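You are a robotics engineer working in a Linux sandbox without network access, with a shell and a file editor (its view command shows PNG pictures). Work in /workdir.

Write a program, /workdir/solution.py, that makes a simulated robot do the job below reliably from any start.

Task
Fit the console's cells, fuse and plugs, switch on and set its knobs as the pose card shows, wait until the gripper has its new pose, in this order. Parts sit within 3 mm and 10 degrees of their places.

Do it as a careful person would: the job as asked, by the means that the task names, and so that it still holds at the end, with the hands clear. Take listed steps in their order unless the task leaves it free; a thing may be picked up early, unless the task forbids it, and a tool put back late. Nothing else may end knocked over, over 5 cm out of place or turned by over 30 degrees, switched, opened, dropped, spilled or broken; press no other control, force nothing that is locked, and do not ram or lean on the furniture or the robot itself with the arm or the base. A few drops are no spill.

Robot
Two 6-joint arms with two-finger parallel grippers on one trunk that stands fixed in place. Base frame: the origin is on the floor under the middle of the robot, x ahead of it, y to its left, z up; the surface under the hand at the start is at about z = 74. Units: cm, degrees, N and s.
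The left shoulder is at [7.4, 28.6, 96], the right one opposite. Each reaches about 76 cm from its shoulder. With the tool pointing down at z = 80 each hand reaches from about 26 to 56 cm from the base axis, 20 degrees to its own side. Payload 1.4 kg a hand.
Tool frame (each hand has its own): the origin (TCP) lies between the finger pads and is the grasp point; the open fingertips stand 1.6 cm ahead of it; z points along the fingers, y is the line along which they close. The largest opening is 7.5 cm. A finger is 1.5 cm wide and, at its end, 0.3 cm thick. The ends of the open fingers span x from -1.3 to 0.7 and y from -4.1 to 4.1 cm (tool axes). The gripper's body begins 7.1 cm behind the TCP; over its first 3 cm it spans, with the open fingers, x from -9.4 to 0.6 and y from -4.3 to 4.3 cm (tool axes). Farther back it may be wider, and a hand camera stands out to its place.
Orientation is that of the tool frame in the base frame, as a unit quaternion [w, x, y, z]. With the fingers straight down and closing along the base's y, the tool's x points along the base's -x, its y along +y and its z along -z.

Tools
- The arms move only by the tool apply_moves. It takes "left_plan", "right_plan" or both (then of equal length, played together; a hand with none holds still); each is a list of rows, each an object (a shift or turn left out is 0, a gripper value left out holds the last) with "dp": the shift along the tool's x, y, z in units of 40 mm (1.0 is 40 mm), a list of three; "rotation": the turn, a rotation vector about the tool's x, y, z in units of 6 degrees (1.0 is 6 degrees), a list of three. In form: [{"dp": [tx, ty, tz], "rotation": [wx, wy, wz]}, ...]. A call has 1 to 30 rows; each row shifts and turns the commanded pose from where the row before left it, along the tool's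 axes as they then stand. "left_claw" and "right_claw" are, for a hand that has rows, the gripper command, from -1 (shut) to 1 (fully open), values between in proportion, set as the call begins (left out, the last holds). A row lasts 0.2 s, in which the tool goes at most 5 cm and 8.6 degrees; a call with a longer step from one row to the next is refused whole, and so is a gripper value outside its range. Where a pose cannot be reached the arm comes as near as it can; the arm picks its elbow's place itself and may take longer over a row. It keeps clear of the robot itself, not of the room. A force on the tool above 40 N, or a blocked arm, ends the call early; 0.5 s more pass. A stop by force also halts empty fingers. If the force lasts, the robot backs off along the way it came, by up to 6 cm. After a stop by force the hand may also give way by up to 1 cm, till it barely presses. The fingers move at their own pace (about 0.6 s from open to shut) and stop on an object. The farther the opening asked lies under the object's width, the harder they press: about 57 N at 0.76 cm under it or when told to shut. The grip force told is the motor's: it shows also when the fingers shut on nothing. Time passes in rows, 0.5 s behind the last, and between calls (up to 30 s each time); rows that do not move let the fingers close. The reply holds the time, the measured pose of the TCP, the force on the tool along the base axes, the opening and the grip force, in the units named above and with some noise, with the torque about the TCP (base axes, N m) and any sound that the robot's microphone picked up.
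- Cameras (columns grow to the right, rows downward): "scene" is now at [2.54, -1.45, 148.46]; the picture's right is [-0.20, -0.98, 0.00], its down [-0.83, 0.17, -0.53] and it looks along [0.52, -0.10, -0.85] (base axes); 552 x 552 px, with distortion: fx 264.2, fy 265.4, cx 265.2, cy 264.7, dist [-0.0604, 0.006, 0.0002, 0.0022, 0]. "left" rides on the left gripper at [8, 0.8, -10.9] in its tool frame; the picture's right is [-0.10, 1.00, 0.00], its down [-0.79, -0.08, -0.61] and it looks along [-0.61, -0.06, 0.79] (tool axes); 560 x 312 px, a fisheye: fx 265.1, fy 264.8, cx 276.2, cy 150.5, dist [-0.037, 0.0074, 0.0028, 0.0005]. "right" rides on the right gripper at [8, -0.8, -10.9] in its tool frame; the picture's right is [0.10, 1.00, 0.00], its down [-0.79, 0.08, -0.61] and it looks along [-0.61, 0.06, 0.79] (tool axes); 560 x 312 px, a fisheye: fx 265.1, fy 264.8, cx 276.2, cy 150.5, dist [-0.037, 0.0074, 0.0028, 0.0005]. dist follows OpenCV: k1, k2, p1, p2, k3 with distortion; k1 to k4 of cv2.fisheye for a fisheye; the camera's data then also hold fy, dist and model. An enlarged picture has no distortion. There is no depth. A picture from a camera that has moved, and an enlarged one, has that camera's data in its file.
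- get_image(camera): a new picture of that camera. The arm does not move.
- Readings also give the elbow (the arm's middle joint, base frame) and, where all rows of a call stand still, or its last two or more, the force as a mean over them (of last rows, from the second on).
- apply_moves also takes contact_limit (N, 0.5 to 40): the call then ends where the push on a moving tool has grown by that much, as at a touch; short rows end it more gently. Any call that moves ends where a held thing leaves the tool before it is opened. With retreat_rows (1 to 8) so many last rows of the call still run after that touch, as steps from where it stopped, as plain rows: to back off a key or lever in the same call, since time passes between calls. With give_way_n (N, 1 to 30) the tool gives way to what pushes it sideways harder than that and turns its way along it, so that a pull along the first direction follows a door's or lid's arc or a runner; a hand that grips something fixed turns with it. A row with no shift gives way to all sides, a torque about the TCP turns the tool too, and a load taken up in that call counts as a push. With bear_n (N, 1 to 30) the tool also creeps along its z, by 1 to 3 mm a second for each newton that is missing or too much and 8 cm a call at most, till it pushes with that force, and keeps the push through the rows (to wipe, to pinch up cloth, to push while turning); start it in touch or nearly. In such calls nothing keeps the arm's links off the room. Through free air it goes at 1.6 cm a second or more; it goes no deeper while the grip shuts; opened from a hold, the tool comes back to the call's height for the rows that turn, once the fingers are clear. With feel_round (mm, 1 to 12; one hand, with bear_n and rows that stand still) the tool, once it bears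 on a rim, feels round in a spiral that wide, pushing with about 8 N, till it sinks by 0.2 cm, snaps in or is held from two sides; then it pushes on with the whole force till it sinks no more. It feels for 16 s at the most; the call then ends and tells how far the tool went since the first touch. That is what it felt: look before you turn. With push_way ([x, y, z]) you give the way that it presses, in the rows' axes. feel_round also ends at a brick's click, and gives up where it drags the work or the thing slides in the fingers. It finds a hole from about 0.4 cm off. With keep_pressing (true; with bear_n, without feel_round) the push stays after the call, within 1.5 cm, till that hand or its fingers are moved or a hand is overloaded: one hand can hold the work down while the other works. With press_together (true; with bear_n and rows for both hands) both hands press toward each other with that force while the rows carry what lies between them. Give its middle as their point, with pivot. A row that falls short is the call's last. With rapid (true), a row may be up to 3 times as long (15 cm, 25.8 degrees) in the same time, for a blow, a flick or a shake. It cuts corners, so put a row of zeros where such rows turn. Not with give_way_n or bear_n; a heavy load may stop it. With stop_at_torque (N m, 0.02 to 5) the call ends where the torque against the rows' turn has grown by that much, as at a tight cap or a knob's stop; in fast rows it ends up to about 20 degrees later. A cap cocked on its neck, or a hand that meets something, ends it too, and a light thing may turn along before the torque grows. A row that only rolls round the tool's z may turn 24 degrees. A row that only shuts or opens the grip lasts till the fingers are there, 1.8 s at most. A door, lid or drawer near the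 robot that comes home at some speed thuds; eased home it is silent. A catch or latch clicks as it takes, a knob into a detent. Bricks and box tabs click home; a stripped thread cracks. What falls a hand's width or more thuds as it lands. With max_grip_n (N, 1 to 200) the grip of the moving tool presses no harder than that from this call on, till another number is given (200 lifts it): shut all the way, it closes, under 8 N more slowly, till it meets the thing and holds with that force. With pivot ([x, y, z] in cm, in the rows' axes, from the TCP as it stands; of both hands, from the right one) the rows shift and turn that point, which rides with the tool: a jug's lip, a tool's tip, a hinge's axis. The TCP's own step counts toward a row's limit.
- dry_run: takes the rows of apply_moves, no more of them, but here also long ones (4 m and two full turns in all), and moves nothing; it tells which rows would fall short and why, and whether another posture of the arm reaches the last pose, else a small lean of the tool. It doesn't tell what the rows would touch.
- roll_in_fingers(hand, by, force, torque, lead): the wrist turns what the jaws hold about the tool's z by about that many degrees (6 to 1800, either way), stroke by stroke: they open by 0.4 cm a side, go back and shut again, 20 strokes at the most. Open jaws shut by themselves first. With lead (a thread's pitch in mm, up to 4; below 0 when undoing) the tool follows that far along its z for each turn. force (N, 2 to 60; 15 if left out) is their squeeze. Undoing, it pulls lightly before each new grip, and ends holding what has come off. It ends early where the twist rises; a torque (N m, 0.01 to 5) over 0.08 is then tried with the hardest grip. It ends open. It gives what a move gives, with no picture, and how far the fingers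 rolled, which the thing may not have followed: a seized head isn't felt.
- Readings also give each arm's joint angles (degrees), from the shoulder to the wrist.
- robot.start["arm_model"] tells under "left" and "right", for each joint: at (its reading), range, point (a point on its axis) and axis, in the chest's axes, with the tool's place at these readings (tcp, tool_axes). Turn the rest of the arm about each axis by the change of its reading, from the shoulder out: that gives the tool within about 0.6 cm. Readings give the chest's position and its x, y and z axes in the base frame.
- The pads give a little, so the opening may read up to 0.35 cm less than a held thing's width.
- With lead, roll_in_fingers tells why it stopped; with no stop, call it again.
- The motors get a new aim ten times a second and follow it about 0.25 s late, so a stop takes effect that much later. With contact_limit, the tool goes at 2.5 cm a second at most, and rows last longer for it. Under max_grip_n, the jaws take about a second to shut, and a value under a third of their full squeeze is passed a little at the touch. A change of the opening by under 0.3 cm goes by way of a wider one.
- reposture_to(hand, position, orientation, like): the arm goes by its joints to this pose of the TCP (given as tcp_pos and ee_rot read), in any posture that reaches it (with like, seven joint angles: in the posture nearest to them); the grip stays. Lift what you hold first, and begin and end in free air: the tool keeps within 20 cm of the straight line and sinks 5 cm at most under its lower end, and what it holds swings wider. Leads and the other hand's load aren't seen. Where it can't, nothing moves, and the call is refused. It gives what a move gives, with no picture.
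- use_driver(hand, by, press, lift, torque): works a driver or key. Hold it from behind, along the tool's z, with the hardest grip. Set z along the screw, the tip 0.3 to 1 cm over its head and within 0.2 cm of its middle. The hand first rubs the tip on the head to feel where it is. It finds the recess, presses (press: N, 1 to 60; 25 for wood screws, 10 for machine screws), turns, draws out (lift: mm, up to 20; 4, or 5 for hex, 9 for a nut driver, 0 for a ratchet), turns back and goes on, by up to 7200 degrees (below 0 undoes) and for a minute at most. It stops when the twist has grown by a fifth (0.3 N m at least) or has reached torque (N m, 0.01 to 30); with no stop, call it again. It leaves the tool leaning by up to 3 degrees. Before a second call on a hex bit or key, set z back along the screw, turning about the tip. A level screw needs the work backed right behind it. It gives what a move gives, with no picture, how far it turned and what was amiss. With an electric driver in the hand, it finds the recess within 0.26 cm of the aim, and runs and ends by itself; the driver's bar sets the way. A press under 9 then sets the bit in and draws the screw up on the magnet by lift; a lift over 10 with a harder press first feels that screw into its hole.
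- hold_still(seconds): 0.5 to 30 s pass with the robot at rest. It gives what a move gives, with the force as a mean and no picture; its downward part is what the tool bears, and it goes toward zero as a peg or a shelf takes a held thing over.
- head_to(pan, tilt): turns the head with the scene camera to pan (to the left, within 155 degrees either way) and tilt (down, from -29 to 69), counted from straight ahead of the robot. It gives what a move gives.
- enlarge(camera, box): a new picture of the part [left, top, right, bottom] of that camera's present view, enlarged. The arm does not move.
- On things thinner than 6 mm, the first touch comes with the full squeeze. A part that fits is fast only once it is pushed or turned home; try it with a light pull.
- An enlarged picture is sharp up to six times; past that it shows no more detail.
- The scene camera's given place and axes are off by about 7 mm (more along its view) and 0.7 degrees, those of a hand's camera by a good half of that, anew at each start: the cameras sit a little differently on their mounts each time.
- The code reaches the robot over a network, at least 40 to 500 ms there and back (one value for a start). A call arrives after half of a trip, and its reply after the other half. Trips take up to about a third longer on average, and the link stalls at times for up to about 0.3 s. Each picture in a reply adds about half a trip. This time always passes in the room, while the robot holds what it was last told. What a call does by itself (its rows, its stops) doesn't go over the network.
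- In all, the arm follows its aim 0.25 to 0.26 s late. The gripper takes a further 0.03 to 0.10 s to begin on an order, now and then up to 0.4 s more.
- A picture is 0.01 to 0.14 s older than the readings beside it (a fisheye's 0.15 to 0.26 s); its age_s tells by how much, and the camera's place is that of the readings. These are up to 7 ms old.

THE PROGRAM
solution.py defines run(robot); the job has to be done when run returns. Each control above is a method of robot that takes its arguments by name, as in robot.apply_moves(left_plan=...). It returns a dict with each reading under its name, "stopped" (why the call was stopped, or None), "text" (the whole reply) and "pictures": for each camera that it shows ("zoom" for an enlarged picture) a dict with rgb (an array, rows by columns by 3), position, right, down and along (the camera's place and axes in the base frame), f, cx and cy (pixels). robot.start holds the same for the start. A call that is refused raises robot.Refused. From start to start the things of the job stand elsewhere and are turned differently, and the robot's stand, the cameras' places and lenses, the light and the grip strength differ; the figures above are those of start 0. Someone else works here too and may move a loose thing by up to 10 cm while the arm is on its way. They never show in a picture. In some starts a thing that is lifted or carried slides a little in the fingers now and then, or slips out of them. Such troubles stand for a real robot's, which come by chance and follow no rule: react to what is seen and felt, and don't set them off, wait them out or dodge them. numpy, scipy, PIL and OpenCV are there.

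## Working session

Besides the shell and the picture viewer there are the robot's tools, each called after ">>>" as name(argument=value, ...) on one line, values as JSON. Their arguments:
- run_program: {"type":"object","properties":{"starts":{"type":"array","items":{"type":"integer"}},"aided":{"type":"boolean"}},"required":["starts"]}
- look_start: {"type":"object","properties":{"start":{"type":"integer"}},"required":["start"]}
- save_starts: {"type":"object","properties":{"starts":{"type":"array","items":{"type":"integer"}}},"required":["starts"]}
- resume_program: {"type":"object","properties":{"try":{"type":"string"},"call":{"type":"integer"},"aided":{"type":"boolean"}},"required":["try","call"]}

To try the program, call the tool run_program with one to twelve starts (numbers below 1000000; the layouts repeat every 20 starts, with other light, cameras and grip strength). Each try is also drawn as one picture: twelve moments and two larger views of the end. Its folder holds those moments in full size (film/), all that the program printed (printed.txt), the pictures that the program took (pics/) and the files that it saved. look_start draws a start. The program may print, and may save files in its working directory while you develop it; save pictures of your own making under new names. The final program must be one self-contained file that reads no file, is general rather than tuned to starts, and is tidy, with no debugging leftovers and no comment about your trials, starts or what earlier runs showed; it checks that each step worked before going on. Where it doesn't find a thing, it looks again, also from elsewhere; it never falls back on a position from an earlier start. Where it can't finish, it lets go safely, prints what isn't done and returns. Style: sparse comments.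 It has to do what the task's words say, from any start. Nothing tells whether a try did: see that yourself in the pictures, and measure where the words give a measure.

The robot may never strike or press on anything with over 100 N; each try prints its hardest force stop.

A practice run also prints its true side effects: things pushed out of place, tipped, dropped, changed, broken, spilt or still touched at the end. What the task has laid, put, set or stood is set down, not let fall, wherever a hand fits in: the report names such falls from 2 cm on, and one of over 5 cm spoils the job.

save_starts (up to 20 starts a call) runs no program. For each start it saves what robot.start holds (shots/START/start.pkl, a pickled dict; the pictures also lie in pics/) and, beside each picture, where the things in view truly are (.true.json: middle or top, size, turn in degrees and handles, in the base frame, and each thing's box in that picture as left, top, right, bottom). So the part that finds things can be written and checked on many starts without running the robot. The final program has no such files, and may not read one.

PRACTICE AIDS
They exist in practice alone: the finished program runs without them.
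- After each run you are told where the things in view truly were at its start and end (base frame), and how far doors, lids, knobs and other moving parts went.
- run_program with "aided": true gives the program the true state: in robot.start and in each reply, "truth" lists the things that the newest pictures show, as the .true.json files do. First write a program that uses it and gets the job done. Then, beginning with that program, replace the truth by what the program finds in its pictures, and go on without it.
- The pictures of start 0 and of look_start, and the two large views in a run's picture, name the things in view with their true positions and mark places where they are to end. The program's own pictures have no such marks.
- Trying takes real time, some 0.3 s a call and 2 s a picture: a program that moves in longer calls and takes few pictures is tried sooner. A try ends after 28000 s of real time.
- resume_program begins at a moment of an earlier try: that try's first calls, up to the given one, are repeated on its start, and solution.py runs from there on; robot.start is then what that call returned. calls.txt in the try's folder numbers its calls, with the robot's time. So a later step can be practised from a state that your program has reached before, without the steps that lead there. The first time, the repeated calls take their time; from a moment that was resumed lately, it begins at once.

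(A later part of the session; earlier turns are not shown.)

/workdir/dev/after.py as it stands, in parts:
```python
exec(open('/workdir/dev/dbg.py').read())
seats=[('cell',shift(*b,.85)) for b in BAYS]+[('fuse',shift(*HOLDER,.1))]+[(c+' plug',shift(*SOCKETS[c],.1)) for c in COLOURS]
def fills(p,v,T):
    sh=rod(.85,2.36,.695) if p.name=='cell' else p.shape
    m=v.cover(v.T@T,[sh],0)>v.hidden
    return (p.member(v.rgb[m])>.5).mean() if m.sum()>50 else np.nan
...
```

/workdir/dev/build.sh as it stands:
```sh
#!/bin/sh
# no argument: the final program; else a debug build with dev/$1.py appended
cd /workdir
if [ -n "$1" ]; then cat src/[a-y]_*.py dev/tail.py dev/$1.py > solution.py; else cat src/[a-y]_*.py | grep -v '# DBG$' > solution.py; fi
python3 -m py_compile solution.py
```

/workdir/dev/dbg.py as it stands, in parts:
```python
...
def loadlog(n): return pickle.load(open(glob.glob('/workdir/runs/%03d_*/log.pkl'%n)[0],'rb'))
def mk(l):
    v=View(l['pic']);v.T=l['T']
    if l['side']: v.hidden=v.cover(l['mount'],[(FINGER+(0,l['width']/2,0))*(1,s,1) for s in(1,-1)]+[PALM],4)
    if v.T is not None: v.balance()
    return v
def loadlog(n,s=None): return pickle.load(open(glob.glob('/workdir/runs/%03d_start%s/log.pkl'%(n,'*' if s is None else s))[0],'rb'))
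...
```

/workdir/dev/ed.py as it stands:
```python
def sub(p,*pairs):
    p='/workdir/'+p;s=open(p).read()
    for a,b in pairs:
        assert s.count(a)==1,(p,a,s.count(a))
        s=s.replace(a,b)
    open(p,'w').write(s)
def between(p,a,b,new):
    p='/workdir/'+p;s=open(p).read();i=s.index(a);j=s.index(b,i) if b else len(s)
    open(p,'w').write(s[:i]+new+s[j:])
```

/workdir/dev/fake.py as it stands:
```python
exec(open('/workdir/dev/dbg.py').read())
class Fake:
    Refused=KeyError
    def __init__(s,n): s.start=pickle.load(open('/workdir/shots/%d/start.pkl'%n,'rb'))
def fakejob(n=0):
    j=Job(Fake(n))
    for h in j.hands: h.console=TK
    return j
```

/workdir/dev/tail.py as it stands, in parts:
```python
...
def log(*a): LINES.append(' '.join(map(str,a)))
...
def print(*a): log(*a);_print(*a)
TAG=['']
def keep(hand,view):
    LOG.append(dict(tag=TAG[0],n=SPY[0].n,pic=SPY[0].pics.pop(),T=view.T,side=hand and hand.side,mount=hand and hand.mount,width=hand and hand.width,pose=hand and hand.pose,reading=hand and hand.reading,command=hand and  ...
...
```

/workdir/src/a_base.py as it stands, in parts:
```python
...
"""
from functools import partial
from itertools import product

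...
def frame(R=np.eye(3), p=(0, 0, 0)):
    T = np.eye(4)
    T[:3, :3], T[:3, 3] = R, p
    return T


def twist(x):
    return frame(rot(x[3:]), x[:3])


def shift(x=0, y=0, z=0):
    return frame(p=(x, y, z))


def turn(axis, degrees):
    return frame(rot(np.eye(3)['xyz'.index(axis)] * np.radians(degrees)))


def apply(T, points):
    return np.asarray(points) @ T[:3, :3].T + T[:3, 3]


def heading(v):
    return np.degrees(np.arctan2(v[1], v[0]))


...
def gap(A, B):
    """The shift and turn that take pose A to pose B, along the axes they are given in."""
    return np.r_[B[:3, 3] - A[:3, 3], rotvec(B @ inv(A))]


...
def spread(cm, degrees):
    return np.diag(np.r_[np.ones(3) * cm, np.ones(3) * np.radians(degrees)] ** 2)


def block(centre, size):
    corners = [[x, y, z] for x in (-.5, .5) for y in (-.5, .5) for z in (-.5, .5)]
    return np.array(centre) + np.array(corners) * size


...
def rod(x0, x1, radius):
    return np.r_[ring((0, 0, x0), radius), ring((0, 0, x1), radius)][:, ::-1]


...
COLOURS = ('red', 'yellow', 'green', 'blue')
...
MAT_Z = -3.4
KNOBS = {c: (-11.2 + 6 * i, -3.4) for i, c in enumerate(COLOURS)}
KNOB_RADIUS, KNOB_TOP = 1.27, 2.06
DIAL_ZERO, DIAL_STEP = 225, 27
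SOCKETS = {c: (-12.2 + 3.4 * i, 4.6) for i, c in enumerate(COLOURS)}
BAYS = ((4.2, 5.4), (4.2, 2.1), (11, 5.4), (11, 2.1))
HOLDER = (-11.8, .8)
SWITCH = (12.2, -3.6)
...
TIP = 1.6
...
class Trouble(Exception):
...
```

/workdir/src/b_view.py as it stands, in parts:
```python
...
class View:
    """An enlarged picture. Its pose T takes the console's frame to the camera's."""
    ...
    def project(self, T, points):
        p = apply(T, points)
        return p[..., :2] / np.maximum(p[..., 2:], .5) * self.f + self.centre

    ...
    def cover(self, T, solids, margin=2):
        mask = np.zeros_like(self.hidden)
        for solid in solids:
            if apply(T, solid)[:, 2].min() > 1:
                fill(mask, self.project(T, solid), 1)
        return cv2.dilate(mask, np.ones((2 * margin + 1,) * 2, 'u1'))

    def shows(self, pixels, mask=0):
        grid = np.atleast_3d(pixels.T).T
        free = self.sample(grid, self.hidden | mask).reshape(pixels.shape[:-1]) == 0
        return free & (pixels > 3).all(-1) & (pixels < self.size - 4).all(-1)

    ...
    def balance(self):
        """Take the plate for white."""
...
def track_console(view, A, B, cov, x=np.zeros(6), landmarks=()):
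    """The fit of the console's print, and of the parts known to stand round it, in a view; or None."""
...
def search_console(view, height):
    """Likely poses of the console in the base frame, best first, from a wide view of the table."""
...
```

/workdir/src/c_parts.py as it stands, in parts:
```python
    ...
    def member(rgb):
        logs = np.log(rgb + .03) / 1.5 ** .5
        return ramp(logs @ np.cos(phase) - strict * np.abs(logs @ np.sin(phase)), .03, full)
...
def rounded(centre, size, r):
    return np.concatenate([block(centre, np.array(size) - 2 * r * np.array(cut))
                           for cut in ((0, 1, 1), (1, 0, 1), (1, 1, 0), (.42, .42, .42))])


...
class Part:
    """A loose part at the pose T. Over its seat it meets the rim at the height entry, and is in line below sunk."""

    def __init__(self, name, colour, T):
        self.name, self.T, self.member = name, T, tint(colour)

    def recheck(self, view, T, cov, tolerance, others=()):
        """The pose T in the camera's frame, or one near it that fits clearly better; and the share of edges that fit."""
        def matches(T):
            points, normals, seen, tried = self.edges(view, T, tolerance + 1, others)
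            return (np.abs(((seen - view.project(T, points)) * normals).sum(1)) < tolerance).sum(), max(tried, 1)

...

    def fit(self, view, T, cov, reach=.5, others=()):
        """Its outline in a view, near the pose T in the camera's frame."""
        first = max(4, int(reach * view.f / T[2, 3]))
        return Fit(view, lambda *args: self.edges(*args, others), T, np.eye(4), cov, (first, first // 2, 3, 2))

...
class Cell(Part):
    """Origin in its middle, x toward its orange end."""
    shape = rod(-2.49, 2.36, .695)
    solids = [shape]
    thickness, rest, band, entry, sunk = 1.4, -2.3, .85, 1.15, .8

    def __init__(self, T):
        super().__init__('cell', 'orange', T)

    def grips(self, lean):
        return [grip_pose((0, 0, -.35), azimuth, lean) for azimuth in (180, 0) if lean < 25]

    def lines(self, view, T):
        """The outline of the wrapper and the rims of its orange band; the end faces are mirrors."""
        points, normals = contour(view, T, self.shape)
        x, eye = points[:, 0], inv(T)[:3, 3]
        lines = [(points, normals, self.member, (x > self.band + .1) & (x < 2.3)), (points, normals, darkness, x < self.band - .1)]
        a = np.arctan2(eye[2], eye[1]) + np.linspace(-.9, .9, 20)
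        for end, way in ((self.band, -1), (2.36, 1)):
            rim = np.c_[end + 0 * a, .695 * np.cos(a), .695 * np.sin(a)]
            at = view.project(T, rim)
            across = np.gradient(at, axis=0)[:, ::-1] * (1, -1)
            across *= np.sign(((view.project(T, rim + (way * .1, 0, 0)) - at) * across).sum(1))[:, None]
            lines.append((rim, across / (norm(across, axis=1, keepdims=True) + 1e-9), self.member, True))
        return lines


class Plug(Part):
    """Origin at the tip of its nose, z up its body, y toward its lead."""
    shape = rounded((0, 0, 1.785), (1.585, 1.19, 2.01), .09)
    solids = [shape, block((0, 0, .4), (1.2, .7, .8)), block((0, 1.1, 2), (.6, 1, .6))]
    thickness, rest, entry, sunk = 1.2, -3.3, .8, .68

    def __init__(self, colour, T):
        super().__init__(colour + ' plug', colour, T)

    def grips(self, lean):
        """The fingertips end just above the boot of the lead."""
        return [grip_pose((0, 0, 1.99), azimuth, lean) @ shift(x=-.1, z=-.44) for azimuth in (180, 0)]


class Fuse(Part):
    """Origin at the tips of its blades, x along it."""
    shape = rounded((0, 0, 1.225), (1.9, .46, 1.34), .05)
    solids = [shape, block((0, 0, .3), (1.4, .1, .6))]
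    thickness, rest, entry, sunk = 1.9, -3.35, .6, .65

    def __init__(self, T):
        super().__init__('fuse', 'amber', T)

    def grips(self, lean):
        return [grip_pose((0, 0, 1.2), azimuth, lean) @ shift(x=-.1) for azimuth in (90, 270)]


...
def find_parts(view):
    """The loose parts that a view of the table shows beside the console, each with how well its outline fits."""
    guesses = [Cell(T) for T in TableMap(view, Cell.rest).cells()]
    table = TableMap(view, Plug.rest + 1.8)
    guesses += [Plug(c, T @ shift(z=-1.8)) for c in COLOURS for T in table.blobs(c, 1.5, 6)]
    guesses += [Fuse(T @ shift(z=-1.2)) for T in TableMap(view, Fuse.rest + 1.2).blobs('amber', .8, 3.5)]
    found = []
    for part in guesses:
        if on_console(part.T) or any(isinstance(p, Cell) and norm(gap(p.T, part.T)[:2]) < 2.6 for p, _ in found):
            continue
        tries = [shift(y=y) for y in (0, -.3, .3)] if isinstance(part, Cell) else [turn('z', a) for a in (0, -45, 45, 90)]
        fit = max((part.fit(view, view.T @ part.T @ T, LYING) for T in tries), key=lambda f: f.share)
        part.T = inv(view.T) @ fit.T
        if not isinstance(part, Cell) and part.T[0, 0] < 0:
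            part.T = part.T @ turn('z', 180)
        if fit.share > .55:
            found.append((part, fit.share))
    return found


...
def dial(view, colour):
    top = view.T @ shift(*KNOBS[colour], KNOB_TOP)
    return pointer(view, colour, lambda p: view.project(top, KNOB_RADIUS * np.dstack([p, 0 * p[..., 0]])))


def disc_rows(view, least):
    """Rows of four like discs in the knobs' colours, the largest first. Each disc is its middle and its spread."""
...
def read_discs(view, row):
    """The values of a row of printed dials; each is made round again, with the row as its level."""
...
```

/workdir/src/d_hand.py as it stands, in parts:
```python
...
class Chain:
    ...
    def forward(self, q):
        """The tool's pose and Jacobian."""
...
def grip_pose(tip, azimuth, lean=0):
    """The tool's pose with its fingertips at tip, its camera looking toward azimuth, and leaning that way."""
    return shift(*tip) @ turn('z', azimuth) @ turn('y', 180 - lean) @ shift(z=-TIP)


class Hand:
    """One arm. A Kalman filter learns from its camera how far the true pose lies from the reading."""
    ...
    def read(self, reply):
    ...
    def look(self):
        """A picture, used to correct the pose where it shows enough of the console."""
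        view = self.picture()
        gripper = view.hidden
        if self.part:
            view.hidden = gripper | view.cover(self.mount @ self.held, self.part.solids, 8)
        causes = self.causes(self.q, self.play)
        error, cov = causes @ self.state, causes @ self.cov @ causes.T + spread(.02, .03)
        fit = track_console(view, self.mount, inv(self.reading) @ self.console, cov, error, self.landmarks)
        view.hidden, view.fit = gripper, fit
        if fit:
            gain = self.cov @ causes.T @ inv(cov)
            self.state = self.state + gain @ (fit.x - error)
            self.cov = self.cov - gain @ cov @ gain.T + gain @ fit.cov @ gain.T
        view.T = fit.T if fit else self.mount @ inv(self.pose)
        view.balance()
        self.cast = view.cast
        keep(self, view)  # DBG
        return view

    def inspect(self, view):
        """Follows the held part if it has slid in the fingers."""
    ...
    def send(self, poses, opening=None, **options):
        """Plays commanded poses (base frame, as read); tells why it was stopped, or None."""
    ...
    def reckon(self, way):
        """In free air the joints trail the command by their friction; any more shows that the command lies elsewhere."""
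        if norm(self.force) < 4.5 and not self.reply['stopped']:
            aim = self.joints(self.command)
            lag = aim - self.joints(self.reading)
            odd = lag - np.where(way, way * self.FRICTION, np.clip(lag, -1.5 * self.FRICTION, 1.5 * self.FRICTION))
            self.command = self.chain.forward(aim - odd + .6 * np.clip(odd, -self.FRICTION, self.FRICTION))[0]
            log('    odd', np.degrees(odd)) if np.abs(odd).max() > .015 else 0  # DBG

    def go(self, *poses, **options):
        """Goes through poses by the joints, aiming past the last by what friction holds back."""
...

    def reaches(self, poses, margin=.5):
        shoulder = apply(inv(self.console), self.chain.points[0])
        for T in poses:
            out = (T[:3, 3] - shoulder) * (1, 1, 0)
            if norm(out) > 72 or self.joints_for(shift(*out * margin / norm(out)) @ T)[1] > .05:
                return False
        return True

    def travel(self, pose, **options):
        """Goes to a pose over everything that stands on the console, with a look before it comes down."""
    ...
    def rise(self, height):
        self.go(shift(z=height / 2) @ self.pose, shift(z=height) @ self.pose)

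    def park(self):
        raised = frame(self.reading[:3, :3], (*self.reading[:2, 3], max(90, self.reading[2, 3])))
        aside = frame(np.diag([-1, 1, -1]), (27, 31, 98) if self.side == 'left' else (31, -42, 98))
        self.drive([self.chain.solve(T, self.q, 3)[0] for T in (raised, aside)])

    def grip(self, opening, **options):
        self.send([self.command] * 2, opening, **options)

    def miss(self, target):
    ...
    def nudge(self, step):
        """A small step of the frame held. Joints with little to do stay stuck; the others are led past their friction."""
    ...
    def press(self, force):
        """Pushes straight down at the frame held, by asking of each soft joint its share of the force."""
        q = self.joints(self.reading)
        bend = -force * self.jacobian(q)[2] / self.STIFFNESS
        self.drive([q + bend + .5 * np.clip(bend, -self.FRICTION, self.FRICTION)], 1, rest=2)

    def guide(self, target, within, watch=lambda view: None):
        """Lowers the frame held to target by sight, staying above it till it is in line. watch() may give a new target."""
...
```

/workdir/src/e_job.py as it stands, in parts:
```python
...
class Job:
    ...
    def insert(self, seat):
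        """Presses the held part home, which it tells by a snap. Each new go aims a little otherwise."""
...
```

View /workdir/pics/m.png

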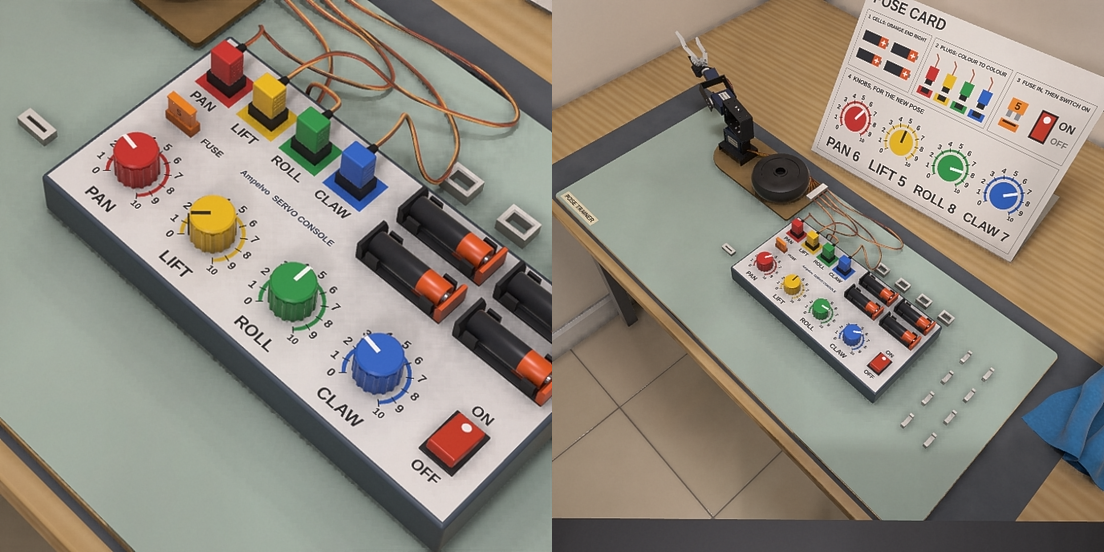

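```bash
cd /workdir && python3 - <<'E'
import sys;sys.path.insert(0,'dev')
from ed import *
sub('src/d_hand.py',
("""            self.command = self.chain.forward(aim - odd + .6 * np.clip(odd, -self.FRICTION, self.FRICTION))[0]
""","""            self.command = self.chain.forward(aim - odd / 2)[0]
"""),
("def reaches(self, poses, margin=.5):","def reaches(self, poses, margin):"),
("""        view.hidden, view.fit = gripper, fit
""","""        view.hidden = gripper
        view.fit = fit  # DBG
"""),
("""    def grip(self, opening, **options):
        self.send([self.command] * 2, opening, **options)
""","""    def grip(self, opening, force=200):
        self.send([self.command] * 2, opening, max_grip_n=force)

    def release(self, room=1):
        self.press(0)
        self.grip(self.width + room)
        self.part = None
        self.rise(3)
"""))
sub('src/c_parts.py',
('''    """A loose part at the pose T. Over its seat it meets the rim at the height entry, and is in line below sunk."""
''','''    """A loose part at the pose T. Over its seat it meets the rim at the height entry, and is in line below sunk."""
    margin = .5
'''),
("""    def fit(self, view, T, cov, reach=.5, others=()):
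""","""    def fills(self, view, seat):
        \"\"\"Whether a view shows its colour all over the place that it would take in a seat.\"\"\"
        inside = view.cover(view.T @ seat, [self.coloured], 0) > view.hidden
        return (self.member(view.rgb[inside]) > .5).sum() > .75 * inside.sum()

    def fit(self, view, T, cov, reach=.5, others=()):
"""),
("""    shape = rod(-2.49, 2.36, .695)
    solids = [shape]
    thickness, rest, band, entry, sunk = 1.4, -2.3, .85, 1.15, .8
""","""    thickness, rest, band, entry, sunk, margin = 1.4, -2.3, .85, 1.15, .8, 3
    shape, coloured = rod(-2.49, 2.36, .695), rod(band, 2.36, .695)
    solids = [shape]
"""),
("""    shape = rounded((0, 0, 1.785), (1.585, 1.19, 2.01), .09)
    solids = [shape, block((0, 0, .4), (1.2, .7, .8)), block((0, 1.1, 2), (.6, 1, .6))]
    thickness, rest, entry, sunk = 1.2, -3.3, .8, .68
""","""    thickness, rest, entry, sunk = 1.2, -3.3, .8, .68
    shape = coloured = rounded((0, 0, 1.785), (1.585, 1.19, 2.01), .09)
    solids = [shape, block((0, 0, .4), (1.2, .7, .8)), block((0, 1.1, 2), (.6, 1, .6))]
"""),
("""    shape = rounded((0, 0, 1.225), (1.9, .46, 1.34), .05)
    solids = [shape, block((0, 0, .3), (1.4, .1, .6))]
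    thickness, rest, entry, sunk = 1.9, -3.35, .6, .65
""","""    thickness, rest, entry, sunk = 1.9, -3.35, .6, .65
    shape = coloured = rounded((0, 0, 1.225), (1.9, .46, 1.34), .05)
    solids = [shape, block((0, 0, .3), (1.4, .1, .6))]
"""))
E
cat > dev/handfind.py <<'E'
exec(open('/workdir/dev/dbg.py').read())
for s in (14,15,17):
    L=loadlog(18,s)
    for k,l in enumerate(L):
        if l['side'] and (l['tag']=='' or l['tag']=='take' and L[k-1]['tag']!='take'):
            v=mk(l);t=time.time();f=find_parts(v)
            print(s,k,l['tag'],l['pose'][:3,3],[(p.name,*p.T[:2,3].round(1),round(heading(p.T[:,0])),round(sh,2)) for p,sh in f].__repr__().replace('np.float64',''))
E
python3 dev/handfind.py 2>&1 | cut -c1-260 | head -45
```

```text
14 2  [ -7.14 -14.18   9.74] [('green plug', (1.2), (11.5), -1, 0.67), ('fuse', (-19.5), (-4.0), 1, 1.0)]
14 3  [ -8.15 -16.01   3.54] []
14 4  [  8.15 -14.18   8.71] [('red plug', (5.1), (11.6), 0, 0.63), ('blue plug', (9.4), (11.3), 2, 0.67)]
14 5  [  7.86 -15.76   3.52] []
14 6 take [21.13 -6.12  7.58] [('cell', (21.4), (3.1), 180, 0.87), ('cell', (21.5), (-1.4), 0, 0.91), ('cell', (21.5), (-6.0), 1, 0.76)]
14 28 take [21.26 -1.46  7.91] [('cell', (21.5), (7.6), 0, 0.88), ('cell', (21.4), (3.1), -180, 0.84), ('cell', (21.5), (-1.4), 1, 0.78), ('red plug', (5.2), (10.8), 0, 0.92), ('yellow plug', (13.6), (10.8), 0, 1.0), ('blue plug', (9.4), (10.8), 0, 0.96)]
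14 49 take [21.59  7.55  6.86] [('cell', (21.5), (3.1), -180, 0.69), ('cell', (21.5), (7.6), 1, 0.81)]
14 66 take [21.45  2.76  7.12] [('cell', (21.5), (3.1), 179, 0.72), ('yellow plug', (13.6), (10.8), 0, 0.96)]
14 79 take [ 10.38 -12.07   6.99] [('cell', (10.2), (-12.2), 90, 0.94), ('fuse', (16.9), (-18.1), 0, 0.65), ('fuse', (11.2), (-18.0), -1, 0.62)]
14 98 take [-19.53  -4.85   6.44] [('fuse', (-19.5), (-3.9), -1, 0.89)]
14 123 take [ 6.75 10.95  6.83] [('red plug', (5.3), (10.8), 0, 0.99), ('green plug', (1.0), (10.8), 0, 1.0), ('blue plug', (9.4), (10.8), 0, 0.96)]
14 148 take [14.88 10.79  6.89] [('yellow plug', (13.7), (10.8), 1, 0.94), ('green plug', (0.9), (10.8), 0, 0.93), ('blue plug', (9.4), (10.8), 0, 1.0)]
14 164 take [ 1.65 10.9   6.93] [('green plug', (1.0), (10.8), 1, 0.96)]
14 186 take [ 9.95 10.67  6.68] [('blue plug', (9.4), (10.8), 1, 0.99)]
15 2  [ -7.96 -14.64   9.93] [('green plug', (1.0), (11.0), 0, 0.71)]
15 3  [ -8.04 -16.31   3.26] []
15 4  [  9.   -13.48  10.14] [('cell', (21.5), (-5.9), 0, 0.65), ('red plug', (5.1), (11.1), 4, 0.68), ('green plug', (0.9), (11.0), 2, 0.64), ('blue plug', (9.4), (10.8), 0, 0.68)]
15 5  [  8.31 -15.9    3.51] []
15 6 take [21.43 -6.24  7.03] [('cell', (21.5), (3.1), 180, 0.78), ('cell', (21.5), (-1.4), 0, 0.82), ('cell', (21.5), (-5.9), 1, 0.68)]
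15 24 take [21.46 -1.5   6.95] [('cell', (21.5), (7.6), 0, 0.8), ('cell', (21.4), (3.1), 180, 0.84), ('cell', (21.5), (-1.4), -1, 0.77), ('red plug', (5.2), (10.8), -1, 0.9), ('yellow plug', (13.6), (10.8), 0, 1.0), ('green plug', (0.9), (10.8), 1, 0.86), ('bl
15 41 take [21.58  7.44  6.98] [('cell', (21.5), (3.1), -180, 0.67), ('cell', (21.5), (7.6), -1, 0.73)]
15 58 take [21.37  2.9   7.23] [('cell', (21.5), (3.1), 179, 0.66), ('yellow plug', (13.6), (10.8), -1, 0.94)]
15 71 take [ 10.47 -12.32   6.91] [('cell', (10.0), (-12.4), 89, 0.81), ('fuse', (11.1), (-17.8), 0, 0.66)]
15 88 take [-19.59  -4.87   7.05] [('fuse', (-19.5), (-4.0), -1, 0.83)]
15 109 take [ 6.61 10.78  6.78] [('red plug', (5.2), (10.8), 1, 0.77), ('green plug', (1.0), (10.8), 1, 0.88), ('blue plug', (9.4), (10.8), 1, 0.83)]
15 128 take [14.74 10.66  6.71] [('yellow plug', (13.6), (10.8), 1, 0.87), ('green plug', (0.9), (10.8), 0, 1.0), ('blue plug', (9.4), (10.8), 1, 0.87)]
15 145 take [ 1.81 10.66  6.27] [('green plug', (1.0), (10.8), 2, 0.95)]
15 166 take [ 9.81 10.68  7.03] [('blue plug', (9.4), (10.8), 2, 0.9)]
17 2  [ -8.64 -13.45   9.52] []
17 3  [ -7.84 -16.13   3.4 ] []
17 4  [  7.52 -12.98   9.11] [('red plug', (5.2), (11.2), -1, 0.75), ('yellow plug', (13.7), (10.9), -5, 0.63), ('green plug', (1.0), (11.0), -1, 0.58), ('blue plug', (9.4), (10.8), 1, 0.7)]
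17 5  [  8.07 -15.71   3.42] []
17 6 take [21.5  -6.09  7.51] [('cell', (21.4), (3.1), 180, 0.86), ('cell', (21.5), (-1.4), 0, 0.91), ('cell', (21.5), (-5.9), 1, 0.74)]
17 31 take [21.66 -1.61  6.81] [('cell', (21.5), (7.6), 0, 0.89), ('cell', (21.4), (3.1), 180, 0.89), ('cell', (21.5), (-1.4), 1, 0.75), ('red plug', (5.2), (10.8), 0, 0.95), ('yellow plug', (13.6), (10.8), 0, 0.97), ('blue plug', (9.4), (10.8), 0, 0.97)]
17 50 take [21.28  7.51  7.2 ] [('cell', (21.5), (3.1), -180, 0.66), ('cell', (21.5), (7.6), -1, 0.76)]
17 68 take [21.22  3.03  7.19] [('cell', (21.5), (3.1), 179, 0.68), ('yellow plug', (13.6), (10.8), 0, 0.97)]
17 82 take [ 10.26 -12.48   7.05] [('cell', (10.1), (-12.4), 90, 0.96)]
17 98 take [-19.29  -4.29   7.48] [('fuse', (-19.5), (-4.0), 0, 0.84), ('fuse', (-16.1), (17.5), 1, 0.6), ('fuse', (-2.4), (18.1), 7, 0.63)]
17 116 take [ 6.78 10.89  7.06] [('red plug', (5.3), (10.8), 0, 0.92), ('green plug', (1.1), (10.8), 1, 0.99), ('blue plug', (9.4), (10.8), 1, 0.93), ('fuse', (-15.9), (16.1), 62, 0.76)]
17 134 take [14.64 10.68  6.69] [('yellow plug', (13.7), (10.8), 1, 0.92), ('green plug', (1.0), (10.8), 0, 0.93), ('blue plug', (9.4), (10.8), 0, 1.0)]
17 151 take [ 2.24 10.73  6.4 ] [('green plug', (1.0), (10.8), 1, 1.0)]
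17 172 take [ 9.83 10.77  7.15] [('blue plug', (9.4), (10.8), 1, 1.0)]
```

```bash
cd /workdir && cat > src/e_job.py <<'E'
# ---------------------------------------------------------------- the job

class Job:
    GLANCES = (0, 55), (-25, 50), (25, 50), (0, 40)
    LOOKOUTS = (20, -8), (20, 3), (12, 5), (3, 5), (10, -15), (-4, -15), (-15, -8)
    TRIES = 6

    def __init__(self, robot):
        self.robot, self.loose, self.stands, self.tries = robot, [], [], 0
        self.hands = Hand(robot, 'left', self.loose), Hand(robot, 'right', self.loose)
        self.hand = self.head = self.seen = self.card = self.before = None

    def use(self, hand):
        if self.hand not in (None, hand):
            self.hand.park()
        self.hand = hand
        return hand

    def stroke(self, place, angle=0):
        """A hand, a grip and as large a share of a clockwise turn by angle as it can make from there."""
        for share, lean, hand in product((1, 2, 3), range(0, 36, 3), self.hands[::-1]):
            facing = heading(place[:3, 3] - apply(inv(hand.console), hand.chain.points[0]))
            grips = [grip_pose((0, 0, 0), facing + k * angle / share, lean) @ shift(x=-.1) for k in (.5, 0, -.5)]
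            if (lean == 0 or abs(angle) / share < 75) and hand.reaches([place @ grip for grip in grips], 1.3):
                return hand, grips[0], angle / share
        raise Trouble('a place is out of reach')

    # ------------------------------------------------------------ looking

    def glance(self, pan, tilt):
        self.robot.head_to(pan=pan, tilt=tilt)
        self.head = View(self.robot.get_image(camera='scene')['pictures']['scene'])

    def enlarge(self, pixels):
        size = int(np.clip(np.ptp(pixels, axis=0).max(), 90, self.head.size.min()))
        corner = np.clip((pixels.min(0) + pixels.max(0) - size) / 2, 0, self.head.size - size).astype(int)
        box = [*corner.tolist(), *(corner + size).tolist()]
        return View(self.robot.enlarge(camera='scene', box=box)['pictures']['zoom'])

    def zoom(self, centre, size, T):
        """The scene camera's view of a block in the frame T (base frame, as that camera tells it)."""
        view = self.enlarge(self.head.project(inv(self.head.told) @ T, block(centre, size)))
        view.T = inv(view.told) @ T
        return view

    def overview(self, centre=(-2, -1, 0), size=(28, 15, 0)):
        self.use(None)
        view = self.zoom(centre, size, self.seen)
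        view.balance()
        keep(None, view)  # DBG
        return view

    def clear_view(self):
        for hand in self.hands:
            hand.park()

    def read_card(self):
        """The card's dials are the largest row of four coloured discs in sight."""
        for pan, tilt in self.GLANCES:
            self.glance(pan, tilt)
            for row in disc_rows(self.head, 60)[:1]:
                middles = np.array([middle for middle, _ in row])
                view = self.enlarge(middles.mean(0) + 1.6 * (middles - middles.mean(0)))
                keep(None, view)  # DBG
                for row in disc_rows(view, 900)[:1]:
                    values = read_discs(view, row)
                    log('card', values)  # DBG
                    if all(v is not None and abs(v - round(v)) < .3 for v in values.values()):
                        self.card = {colour: round(v) for colour, v in values.items()}
                        return
        raise Trouble('the pose card was not read')

    def find_console(self):
        for pan, tilt in self.GLANCES:
            self.glance(pan, tilt)
            for T in search_console(self.head, 78)[:3]:
                view = self.zoom((0, 0, 0), (32, 18, 0), T)
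                fit = track_console(view, view.T, np.eye(4), spread(2, 3))
                if fit and fit.hits > 120:
                    self.seen = view.told @ fit.T
                    for hand in self.hands:
                        hand.console = shift(*self.seen[:3, 3]) @ turn('z', heading(self.seen[:, 0]))
                    self.note(self.overview((2, 0, MAT_Z), (50, 24, 0)))
                    self.stands = [part.T for part in self.loose if isinstance(part, Cell)]
                    return
        raise Trouble('the console was not found')

    def note(self, view, least=.55):
        """Adds the parts that a view shows. A cell that is on none of the stands lies lower, on the mat."""
        eye = inv(view.T)[:3, 3]
        for part, share in sorted(find_parts(view), key=lambda found: -found[1]):
            place = part.T[:3, 3]
            if isinstance(part, Cell) and len(self.stands) > 3 and min(norm(T[:3, 3] - place) for T in self.stands) > 1:
                place[:] = eye + (place - eye) * (Cell.flat - eye[2]) / (place[2] - eye[2])
            if share > least and all(norm(other.T[:3, 3] - place) > 1.4 for other in self.loose):
                self.loose.append(part)
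            log(part.name, part.T[:3, 3], round(heading(part.T[:, 0]), 1), round(share, 2))  # DBG

    def views(self):
        """Views of the table: from the head, closely and widely, then from the hands over it."""
        for size in (50, 24, 0), (70, 44, 0):
            yield self.overview((2, 0, MAT_Z), size), .55
        for x, y in self.LOOKOUTS:
            hand, grip, _ = self.stroke(shift(x, y, 7))
            yield self.use(hand).travel(shift(x, y, 7) @ grip, opening=7.5), .78

    def find(self, name):
        """A loose part of that name; each new try begins with another, where there are more."""
        views = self.views()
        while not any(part.name == name for part in self.loose):
            view = next(views, None)
            if view is None:
                raise Trouble('no %s is in sight' % name)
            self.note(*view)
        parts = sorted((p for p in self.loose if p.name == name), key=lambda p: (p.T[0, 0] < .5, p.T[1, 3]))
        return parts[self.tries % len(parts)]

    def calibrate(self):
        for hand, x in zip(self.hands, (-8, 8)):
            self.use(hand).travel(grip_pose((x, -13, 8), 90), opening=7.5)
            for place in ((x, -16, 2), (x / 2, -15, 4), (x, -12, 4), (x, -16, 6)):
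                hand.go(grip_pose(place, 90))
                hand.look()
                if hand.calibrate():
                    break
            else:
                raise Trouble('the %s camera does not show its fingertips' % hand.side)

    # ------------------------------------------------------------ fitting parts

    def plan(self, part, start, end):
        """A hand and the most upright grip that bring a part from one pose to another."""
        for lean in range(0, 46, 3):
            for hand, grip in product(self.hands[::-1], part.grips(lean)):
                if hand.reaches([end @ grip, start @ grip, shift(z=3) @ end @ grip], part.margin):
                    return hand, grip

    def take(self, part, hand, grip):
        def watch(view):
            T, share = part.recheck(view, view.T @ part.T, np.diag([.4, .4, .15, .01, .01, .2]) ** 2, 2, self.loose)
            if share < .4:
                raise Trouble('the %s is not where it was' % part.name)
            part.T = inv(view.T) @ T
            return part.T

        TAG[0] = 'take'; log('== take', part.name, hand.side, 'lean', round(np.degrees(np.arccos(-grip[2, 2]))))  # DBG
        self.use(hand).held = inv(grip)
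        hand.travel(shift(z=2.5) @ part.T @ grip, opening=part.thickness + 1.3)
        hand.guide(part.T, .15, watch)
        hand.grip(0)
        if abs(hand.width + .1 - part.thickness) > .25:
            raise Trouble('the %s was not gripped' % part.name)
        TAG[0] = 'grasp'  # DBG
        hand.look()
        off = gap(np.eye(4), inv(hand.pose) @ part.T @ grip @ shift(z=TIP))
        hand.part, hand.held = part, twist(off * (1, 0, 1, 0, 1, 0)) @ shift(z=-TIP) @ inv(grip)
        log('held off', off * (1, 1, 1, 57, 57, 57) - (0, 0, TIP, 0, 0, 0), 'width', hand.width)  # DBG
        self.loose.remove(part)
        hand.rise(4)
        TAG[0] = 'lifted'  # DBG
        hand.inspect(hand.look())

    def lower(self, target, entry):
        """Brings the held part over target, then down on it with no more than a light touch."""
        hand = self.hand
        TAG[0] = 'over'  # DBG
        hand.travel(shift(z=entry + 2) @ target @ inv(hand.held))
        hand.guide(shift(z=entry + .4) @ target, .13, hand.inspect)
        TAG[0] = 'down'  # DBG
        for height in (entry - .1, entry - .5, entry - .8):
            hand.nudge(hand.miss(shift(z=max(height, -.1)) @ target))
            hand.look()
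            log('  down', hand.miss(target) * (1, 1, 1, 57, 57, 57), hand.force)  # DBG
            if hand.force[2] > 2.5 or hand.miss(target)[2] > max(-.05, .25 - entry) - .05:
                break

    def set_down(self, target, entry):
        hand, part = self.hand, self.hand.part
        self.lower(target, entry)
        hand.press(2)
        part.T = shift(*(hand.pose @ hand.held)[:2, 3], target[2, 3]) @ frame(target[:3, :3])
        hand.release()
        self.loose.append(part)

    def insert(self, seat):
        """Presses the held part home, which it tells by a snap. Each new go aims a little nearer or farther."""
        hand, part = self.hand, self.hand.part
        ahead = -hand.held[0, :3] * (1, 1, 0)
        for aside in (0, 0, .15, -.15, .25, -.25):
            hand.heard = ''
            self.lower(shift(*aside * ahead / norm(ahead)) @ seat, part.entry)
            TAG[0] = 'press'  # DBG
            for force in (6, 12, 18):
                miss = hand.miss(seat)
                if 'snap' in hand.heard or norm(miss[:2]) > .45 or force > 6 and -miss[2] > part.sunk:
                    break
                hand.press(force)
                hand.look()
                log('  press', force, hand.miss(seat) * (1, 1, 1, 57, 57, 57), hand.force)  # DBG
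            if 'snap' in hand.heard:
                hand.press(12)
                return hand.release()
            hand.press(0)
            hand.rise(2)
        raise Trouble('the %s does not go in' % part.name)

    def turn_round(self, cell, seat):
        """The wrist cannot turn a cell end for end, so it is laid down half way and taken anew."""
        for (x, y), angle in product(((10, -12.5), (4, -12.5), (16, -12), (-2, -12.5)), (90, -90)):
            rest = shift(x, y, Cell.flat) @ turn('z', angle)
            if all(norm(gap(p.T, rest)[:2]) > 6 for p in self.loose if p is not cell) and self.plan(cell, rest, seat):
                way = self.plan(cell, cell.T, rest)
                if way:
                    self.take(cell, *way)
                    return self.set_down(rest, .3)

    def fit(self, name, seat):
        part = self.find(name)
        way = self.plan(part, part.T, seat)
        if not way and isinstance(part, Cell):
            self.turn_round(part, seat)
            way = self.plan(part, part.T, seat)
        if not way:
            raise Trouble('the %s is out of reach' % name)
        self.take(part, *way)
        self.insert(seat)
        TAG[0] = 'after'  # DBG
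        if not (part.fills(self.hand.look(), seat) or part.fills(self.overview((0, 2, 0), (30, 12, 0)), seat)):
            raise Trouble('the %s has not stayed in its seat' % name)

    # ------------------------------------------------------------ controls

    def bench(self):
        """The bench with the trainer arm in grey, without the console."""
        view = self.overview((-10, 5, 0), (70, 40, 20))
        grey = cv2.GaussianBlur(view.rgb.mean(2), (0, 0), 1.5)
        return grey / np.median(grey) * (view.cover(view.T, [block((0, 0, 1), (30, 15, 4))]) == 0)

    def switch_on(self):
        """Presses the ON end of the rocker with the shut fingers, till it clicks or is felt to lie low."""
        if self.before is None:
            self.before = self.bench()
        spot = shift(SWITCH[0], SWITCH[1] + .8, .9)
        hand, grip, _ = self.stroke(spot)
        self.use(hand).held, hand.heard = inv(grip), ''
        TAG[0] = 'switch'; log('== switch')  # DBG
        hand.travel(shift(z=2.5) @ spot @ grip, opening=0)
        hand.guide(shift(z=.5) @ spot, .15)
        for height in (.1, -.2):
            hand.nudge(hand.miss(shift(z=height) @ spot))
            hand.look()
            log('  down', hand.miss(spot), hand.force)  # DBG
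        for force in (3, 6, 9, 12):
            if 'click' in hand.heard or norm(hand.miss(spot)[:2]) > .5:
                break
            hand.press(force)
            hand.look()
            log('  press', hand.miss(spot), hand.force)  # DBG
        if 'click' not in hand.heard and not (hand.miss(spot)[2] > .2 and norm(hand.miss(spot)[:2]) < .5):
            raise Trouble('the switch has not gone over')
        hand.press(0)
        hand.rise(3)

    def turn_knob(self, colour, angle):
        """One stroke toward that angle; gives the value that the dial then shows."""
        knob = shift(*KNOBS[colour], KNOB_TOP - 1)
        hand, grip, angle = self.stroke(knob, angle)
        TAG[0] = 'knob ' + colour; log('== knob', colour, hand.side, angle, 'lean', round(np.degrees(np.arccos(-grip[2, 2]))))  # DBG
        self.use(hand).held = inv(grip)
        hand.travel(shift(z=2.5) @ knob @ grip, opening=4)
        hand.guide(knob, .2)
        hand.grip(0, force=25)
        if abs(hand.width - 2 * KNOB_RADIUS) > .3:
            raise Trouble('the %s knob was not gripped' % colour)
        start = inv(knob) @ hand.pose
        hand.go(*[knob @ turn('z', -a) @ start for a in np.linspace(0, angle, 2 + int(abs(angle) / 8))[1:]])
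        log('  turned', hand.width, hand.force, hand.miss(knob) * (1, 1, 1, 57, 57, 57))  # DBG
        hand.release(1.5)
        return dial(hand.look(), colour)

    def set_knobs(self):
        """Turns each knob that is off its mark, till one look shows all four right."""
        for _ in range(4):
            view = self.overview((-2, -2, 0), (28, 14, 0))
            values = {colour: dial(view, colour) for colour in COLOURS}
            log('dials', values)  # DBG
            if all(value is not None and abs(value - self.card[c]) < .2 for c, value in values.items()):
                return
            for colour, value in values.items():
                if value is None:
                    value = self.turn_knob(colour, 0)
                for _ in range(5):
                    if value is not None and abs(value - self.card[colour]) > .13:
                        value = self.turn_knob(colour, (self.card[colour] - value) * DIAL_STEP)
                        log('  reads', value)  # DBG
        raise Trouble('the knobs do not all show the values on the card')

    def wait(self):
        """Waits till the trainer arm has left its old pose and has been still for some time."""
        def changed(a, b):
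            return (np.abs(a - b) > .17).sum()

        last, calm = self.bench(), 0
        for _ in range(15):
            self.robot.hold_still(seconds=3)
            now = self.bench()
            log('wait', changed(now, last), changed(now, self.before))  # DBG
            last, calm = now, calm + 1 if changed(now, last) < 10 else 0
            if calm >= 3 and changed(now, self.before) > 150:
                return
        raise Trouble('the trainer arm has not come to rest in a new pose')

    # ------------------------------------------------------------ the whole

    def steps(self):
        return ([('clearing the view', self.clear_view), ('reading the card', self.read_card),
                 ('finding the console', self.find_console), ('checking the hand cameras', self.calibrate)]
                + [('cell %d' % (i + 1), partial(self.fit, 'cell', shift(*bay, .85))) for i, bay in enumerate(BAYS)]
                + [('fuse', partial(self.fit, 'fuse', shift(*HOLDER, .1)))]
                + [(c + ' plug', partial(self.fit, c + ' plug', shift(*SOCKETS[c], .1))) for c in COLOURS]
                + [('switch', self.switch_on), ('knobs', self.set_knobs), ('waiting for the new pose', self.wait)])

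    def back_off(self):
        """Puts back what the hand holds, by touch if not by sight, and lifts the hand clear."""
        hand = self.hand
        if hand and hand.part:
            place = hand.part.T
            try:
                self.set_down(place, .9)
            except Trouble:
                if hand.part:
                    hand.go(shift(z=2) @ place @ inv(hand.held), place @ inv(hand.held), contact_limit=8)
        if hand:
            hand.release()

    def persist(self, step):
        for self.tries in range(self.TRIES):
            try:
                return step()
            except Trouble as trouble:
                if self.tries == self.TRIES - 1:
                    raise
                print('Trying again:', trouble)
                self.back_off()
                self.loose.clear()


def run(robot):
    job = Job(robot)
    steps = job.steps()
    try:
        while steps:
            job.persist(steps[0][1])
            steps.pop(0)
        print('Done.')
    except Exception as error:
        log(__import__('traceback').format_exc())  # DBG
        print('Stopped: %s. Not done: %s.' % (error, ', '.join(name for name, _ in steps)))
        with suppress(Exception):
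            job.back_off()
            job.use(None)
E
python3 - <<'E'
import sys;sys.path.insert(0,'/workdir/dev')
from ed import *
sub('src/a_base.py',("from functools import partial\n","from contextlib import suppress\nfrom functools import partial\n"))
sub('src/c_parts.py',("""    thickness, rest, band, entry, sunk, margin = 1.4, -2.3, .85, 1.15, .8, 3
""","""    thickness, rest, entry, sunk = 1.4, -2.3, 1.15, .8
    flat, band, margin = MAT_Z + .7, .85, 3
"""),
("""        if fit.share > .55:
            found.append((part, fit.share))
""","""        if fit.share > .55:
            found.append((part, fit.share))
"""),
('''    """A loose part at the pose T. Over its seat it meets the rim at the height entry, and is in line below sunk."""
''','''    """A loose part at the pose T.

    On its stand it is at the height rest. Over its seat it meets the rim at the height entry, and is in line below sunk.
    The arm that takes it keeps margin in reach to spare.
    """
'''))
E
python3 - <<'E'
exec(open('/workdir/dev/fake.py').read())
j=fakejob()
for x,y in j.LOOKOUTS:
    h,g,_=j.stroke(shift(x,y,7));print(x,y,h.side,round(np.degrees(np.arccos(-g[2,2]))),round(heading(-g[:,0])))
for b in BAYS:
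  for st in (shift(21.5,-5.9,-2.3),shift(21.5,7.6,-2.3),shift(10,-12.5,-2.7)@turn('z',90),shift(21.5,3.1,-2.3)@turn('z',180)):
    t=time.time();w=j.plan(Cell(st),st,shift(*b,.85));print(b,st[:2,3],w and (w[0].side,round(np.degrees(np.arccos(-w[1][2,2])))),round(time.time()-t,1))
# bench noise
for s in range(14,20):
    L=loadlog(18,s);W=[l for l in L if not l['side']][-4:]
    G=[]
    for l in W:
        v=mk(l);g=cv2.GaussianBlur(v.rgb.mean(2),(0,0),1.5);G.append(g/np.median(g)*(v.cover(v.T,[block((0,0,1),(30,15,4))])==0))
    print(s,[float(np.abs(a-b).max().round(3)) for a,b in zip(G,G[1:])])
E
```

```text
20 -8 right 0 169
20 3 right 0 149
12 5 right 0 152
3 5 right 6 157
10 -15 right 0 -178
-4 -15 left 0 102
-15 -8 left 15 113
(4.2, 5.4) [21.5 -5.9] ('right', 6) 0.4
(4.2, 5.4) [21.5  7.6] ('right', 6) 0.3
(4.2, 5.4) [ 10.  -12.5] ('right', 6) 0.3
(4.2, 5.4) [21.5  3.1] None 1.3
(4.2, 2.1) [21.5 -5.9] ('right', 3) 0.2
(4.2, 2.1) [21.5  7.6] ('right', 3) 0.2
(4.2, 2.1) [ 10.  -12.5] ('right', 3) 0.2
(4.2, 2.1) [21.5  3.1] None 1.4
(11, 5.4) [21.5 -5.9] ('right', 0) 0.0
(11, 5.4) [21.5  7.6] ('right', 0) 0.0
(11, 5.4) [ 10.  -12.5] ('right', 0) 0.0
(11, 5.4) [21.5  3.1] None 1.3
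(11, 2.1) [21.5 -5.9] ('right', 0) 0.0
(11, 2.1) [21.5  7.6] ('right', 0) 0.0
(11, 2.1) [ 10.  -12.5] ('right', 0) 0.0
(11, 2.1) [21.5  3.1] None 1.3
14 [0.009999999776482582, 0.010999999940395355, 0.009999999776482582]
15 [0.014000000432133675, 0.010999999940395355, 0.013000000268220901]
16 [0.013000000268220901, 0.012000000104308128, 0.013000000268220901]
17 [0.013000000268220901, 0.013000000268220901, 0.013000000268220901]
18 [0.014000000432133675, 0.014999999664723873, 0.014000000432133675]
19 [0.012000000104308128, 0.009999999776482582, 0.010999999940395355]
```

```bash
cd /workdir && wc -l src/*.py && grep -n "suppress\|def release\|def fills\|odd / 2\|flat, band" src/*.py && dev/build.sh full && python3 -m pyflakes solution.py 2>&1 | head
```

```text
  141 src/a_base.py
  255 src/b_view.py
  256 src/c_parts.py
  286 src/d_hand.py
  361 src/e_job.py
 1299 total
src/a_base.py:5:from contextlib import suppress
src/c_parts.py:47:    def fills(self, view, seat):
src/c_parts.py:74:    flat, band, margin = MAT_Z + .7, .85, 3
src/d_hand.py:173:            self.command = self.chain.forward(aim - odd / 2)[0]
src/d_hand.py:215:    def release(self, room=1):
src/e_job.py:359:        with suppress(Exception):
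python3.13: No module named pyflakes
```

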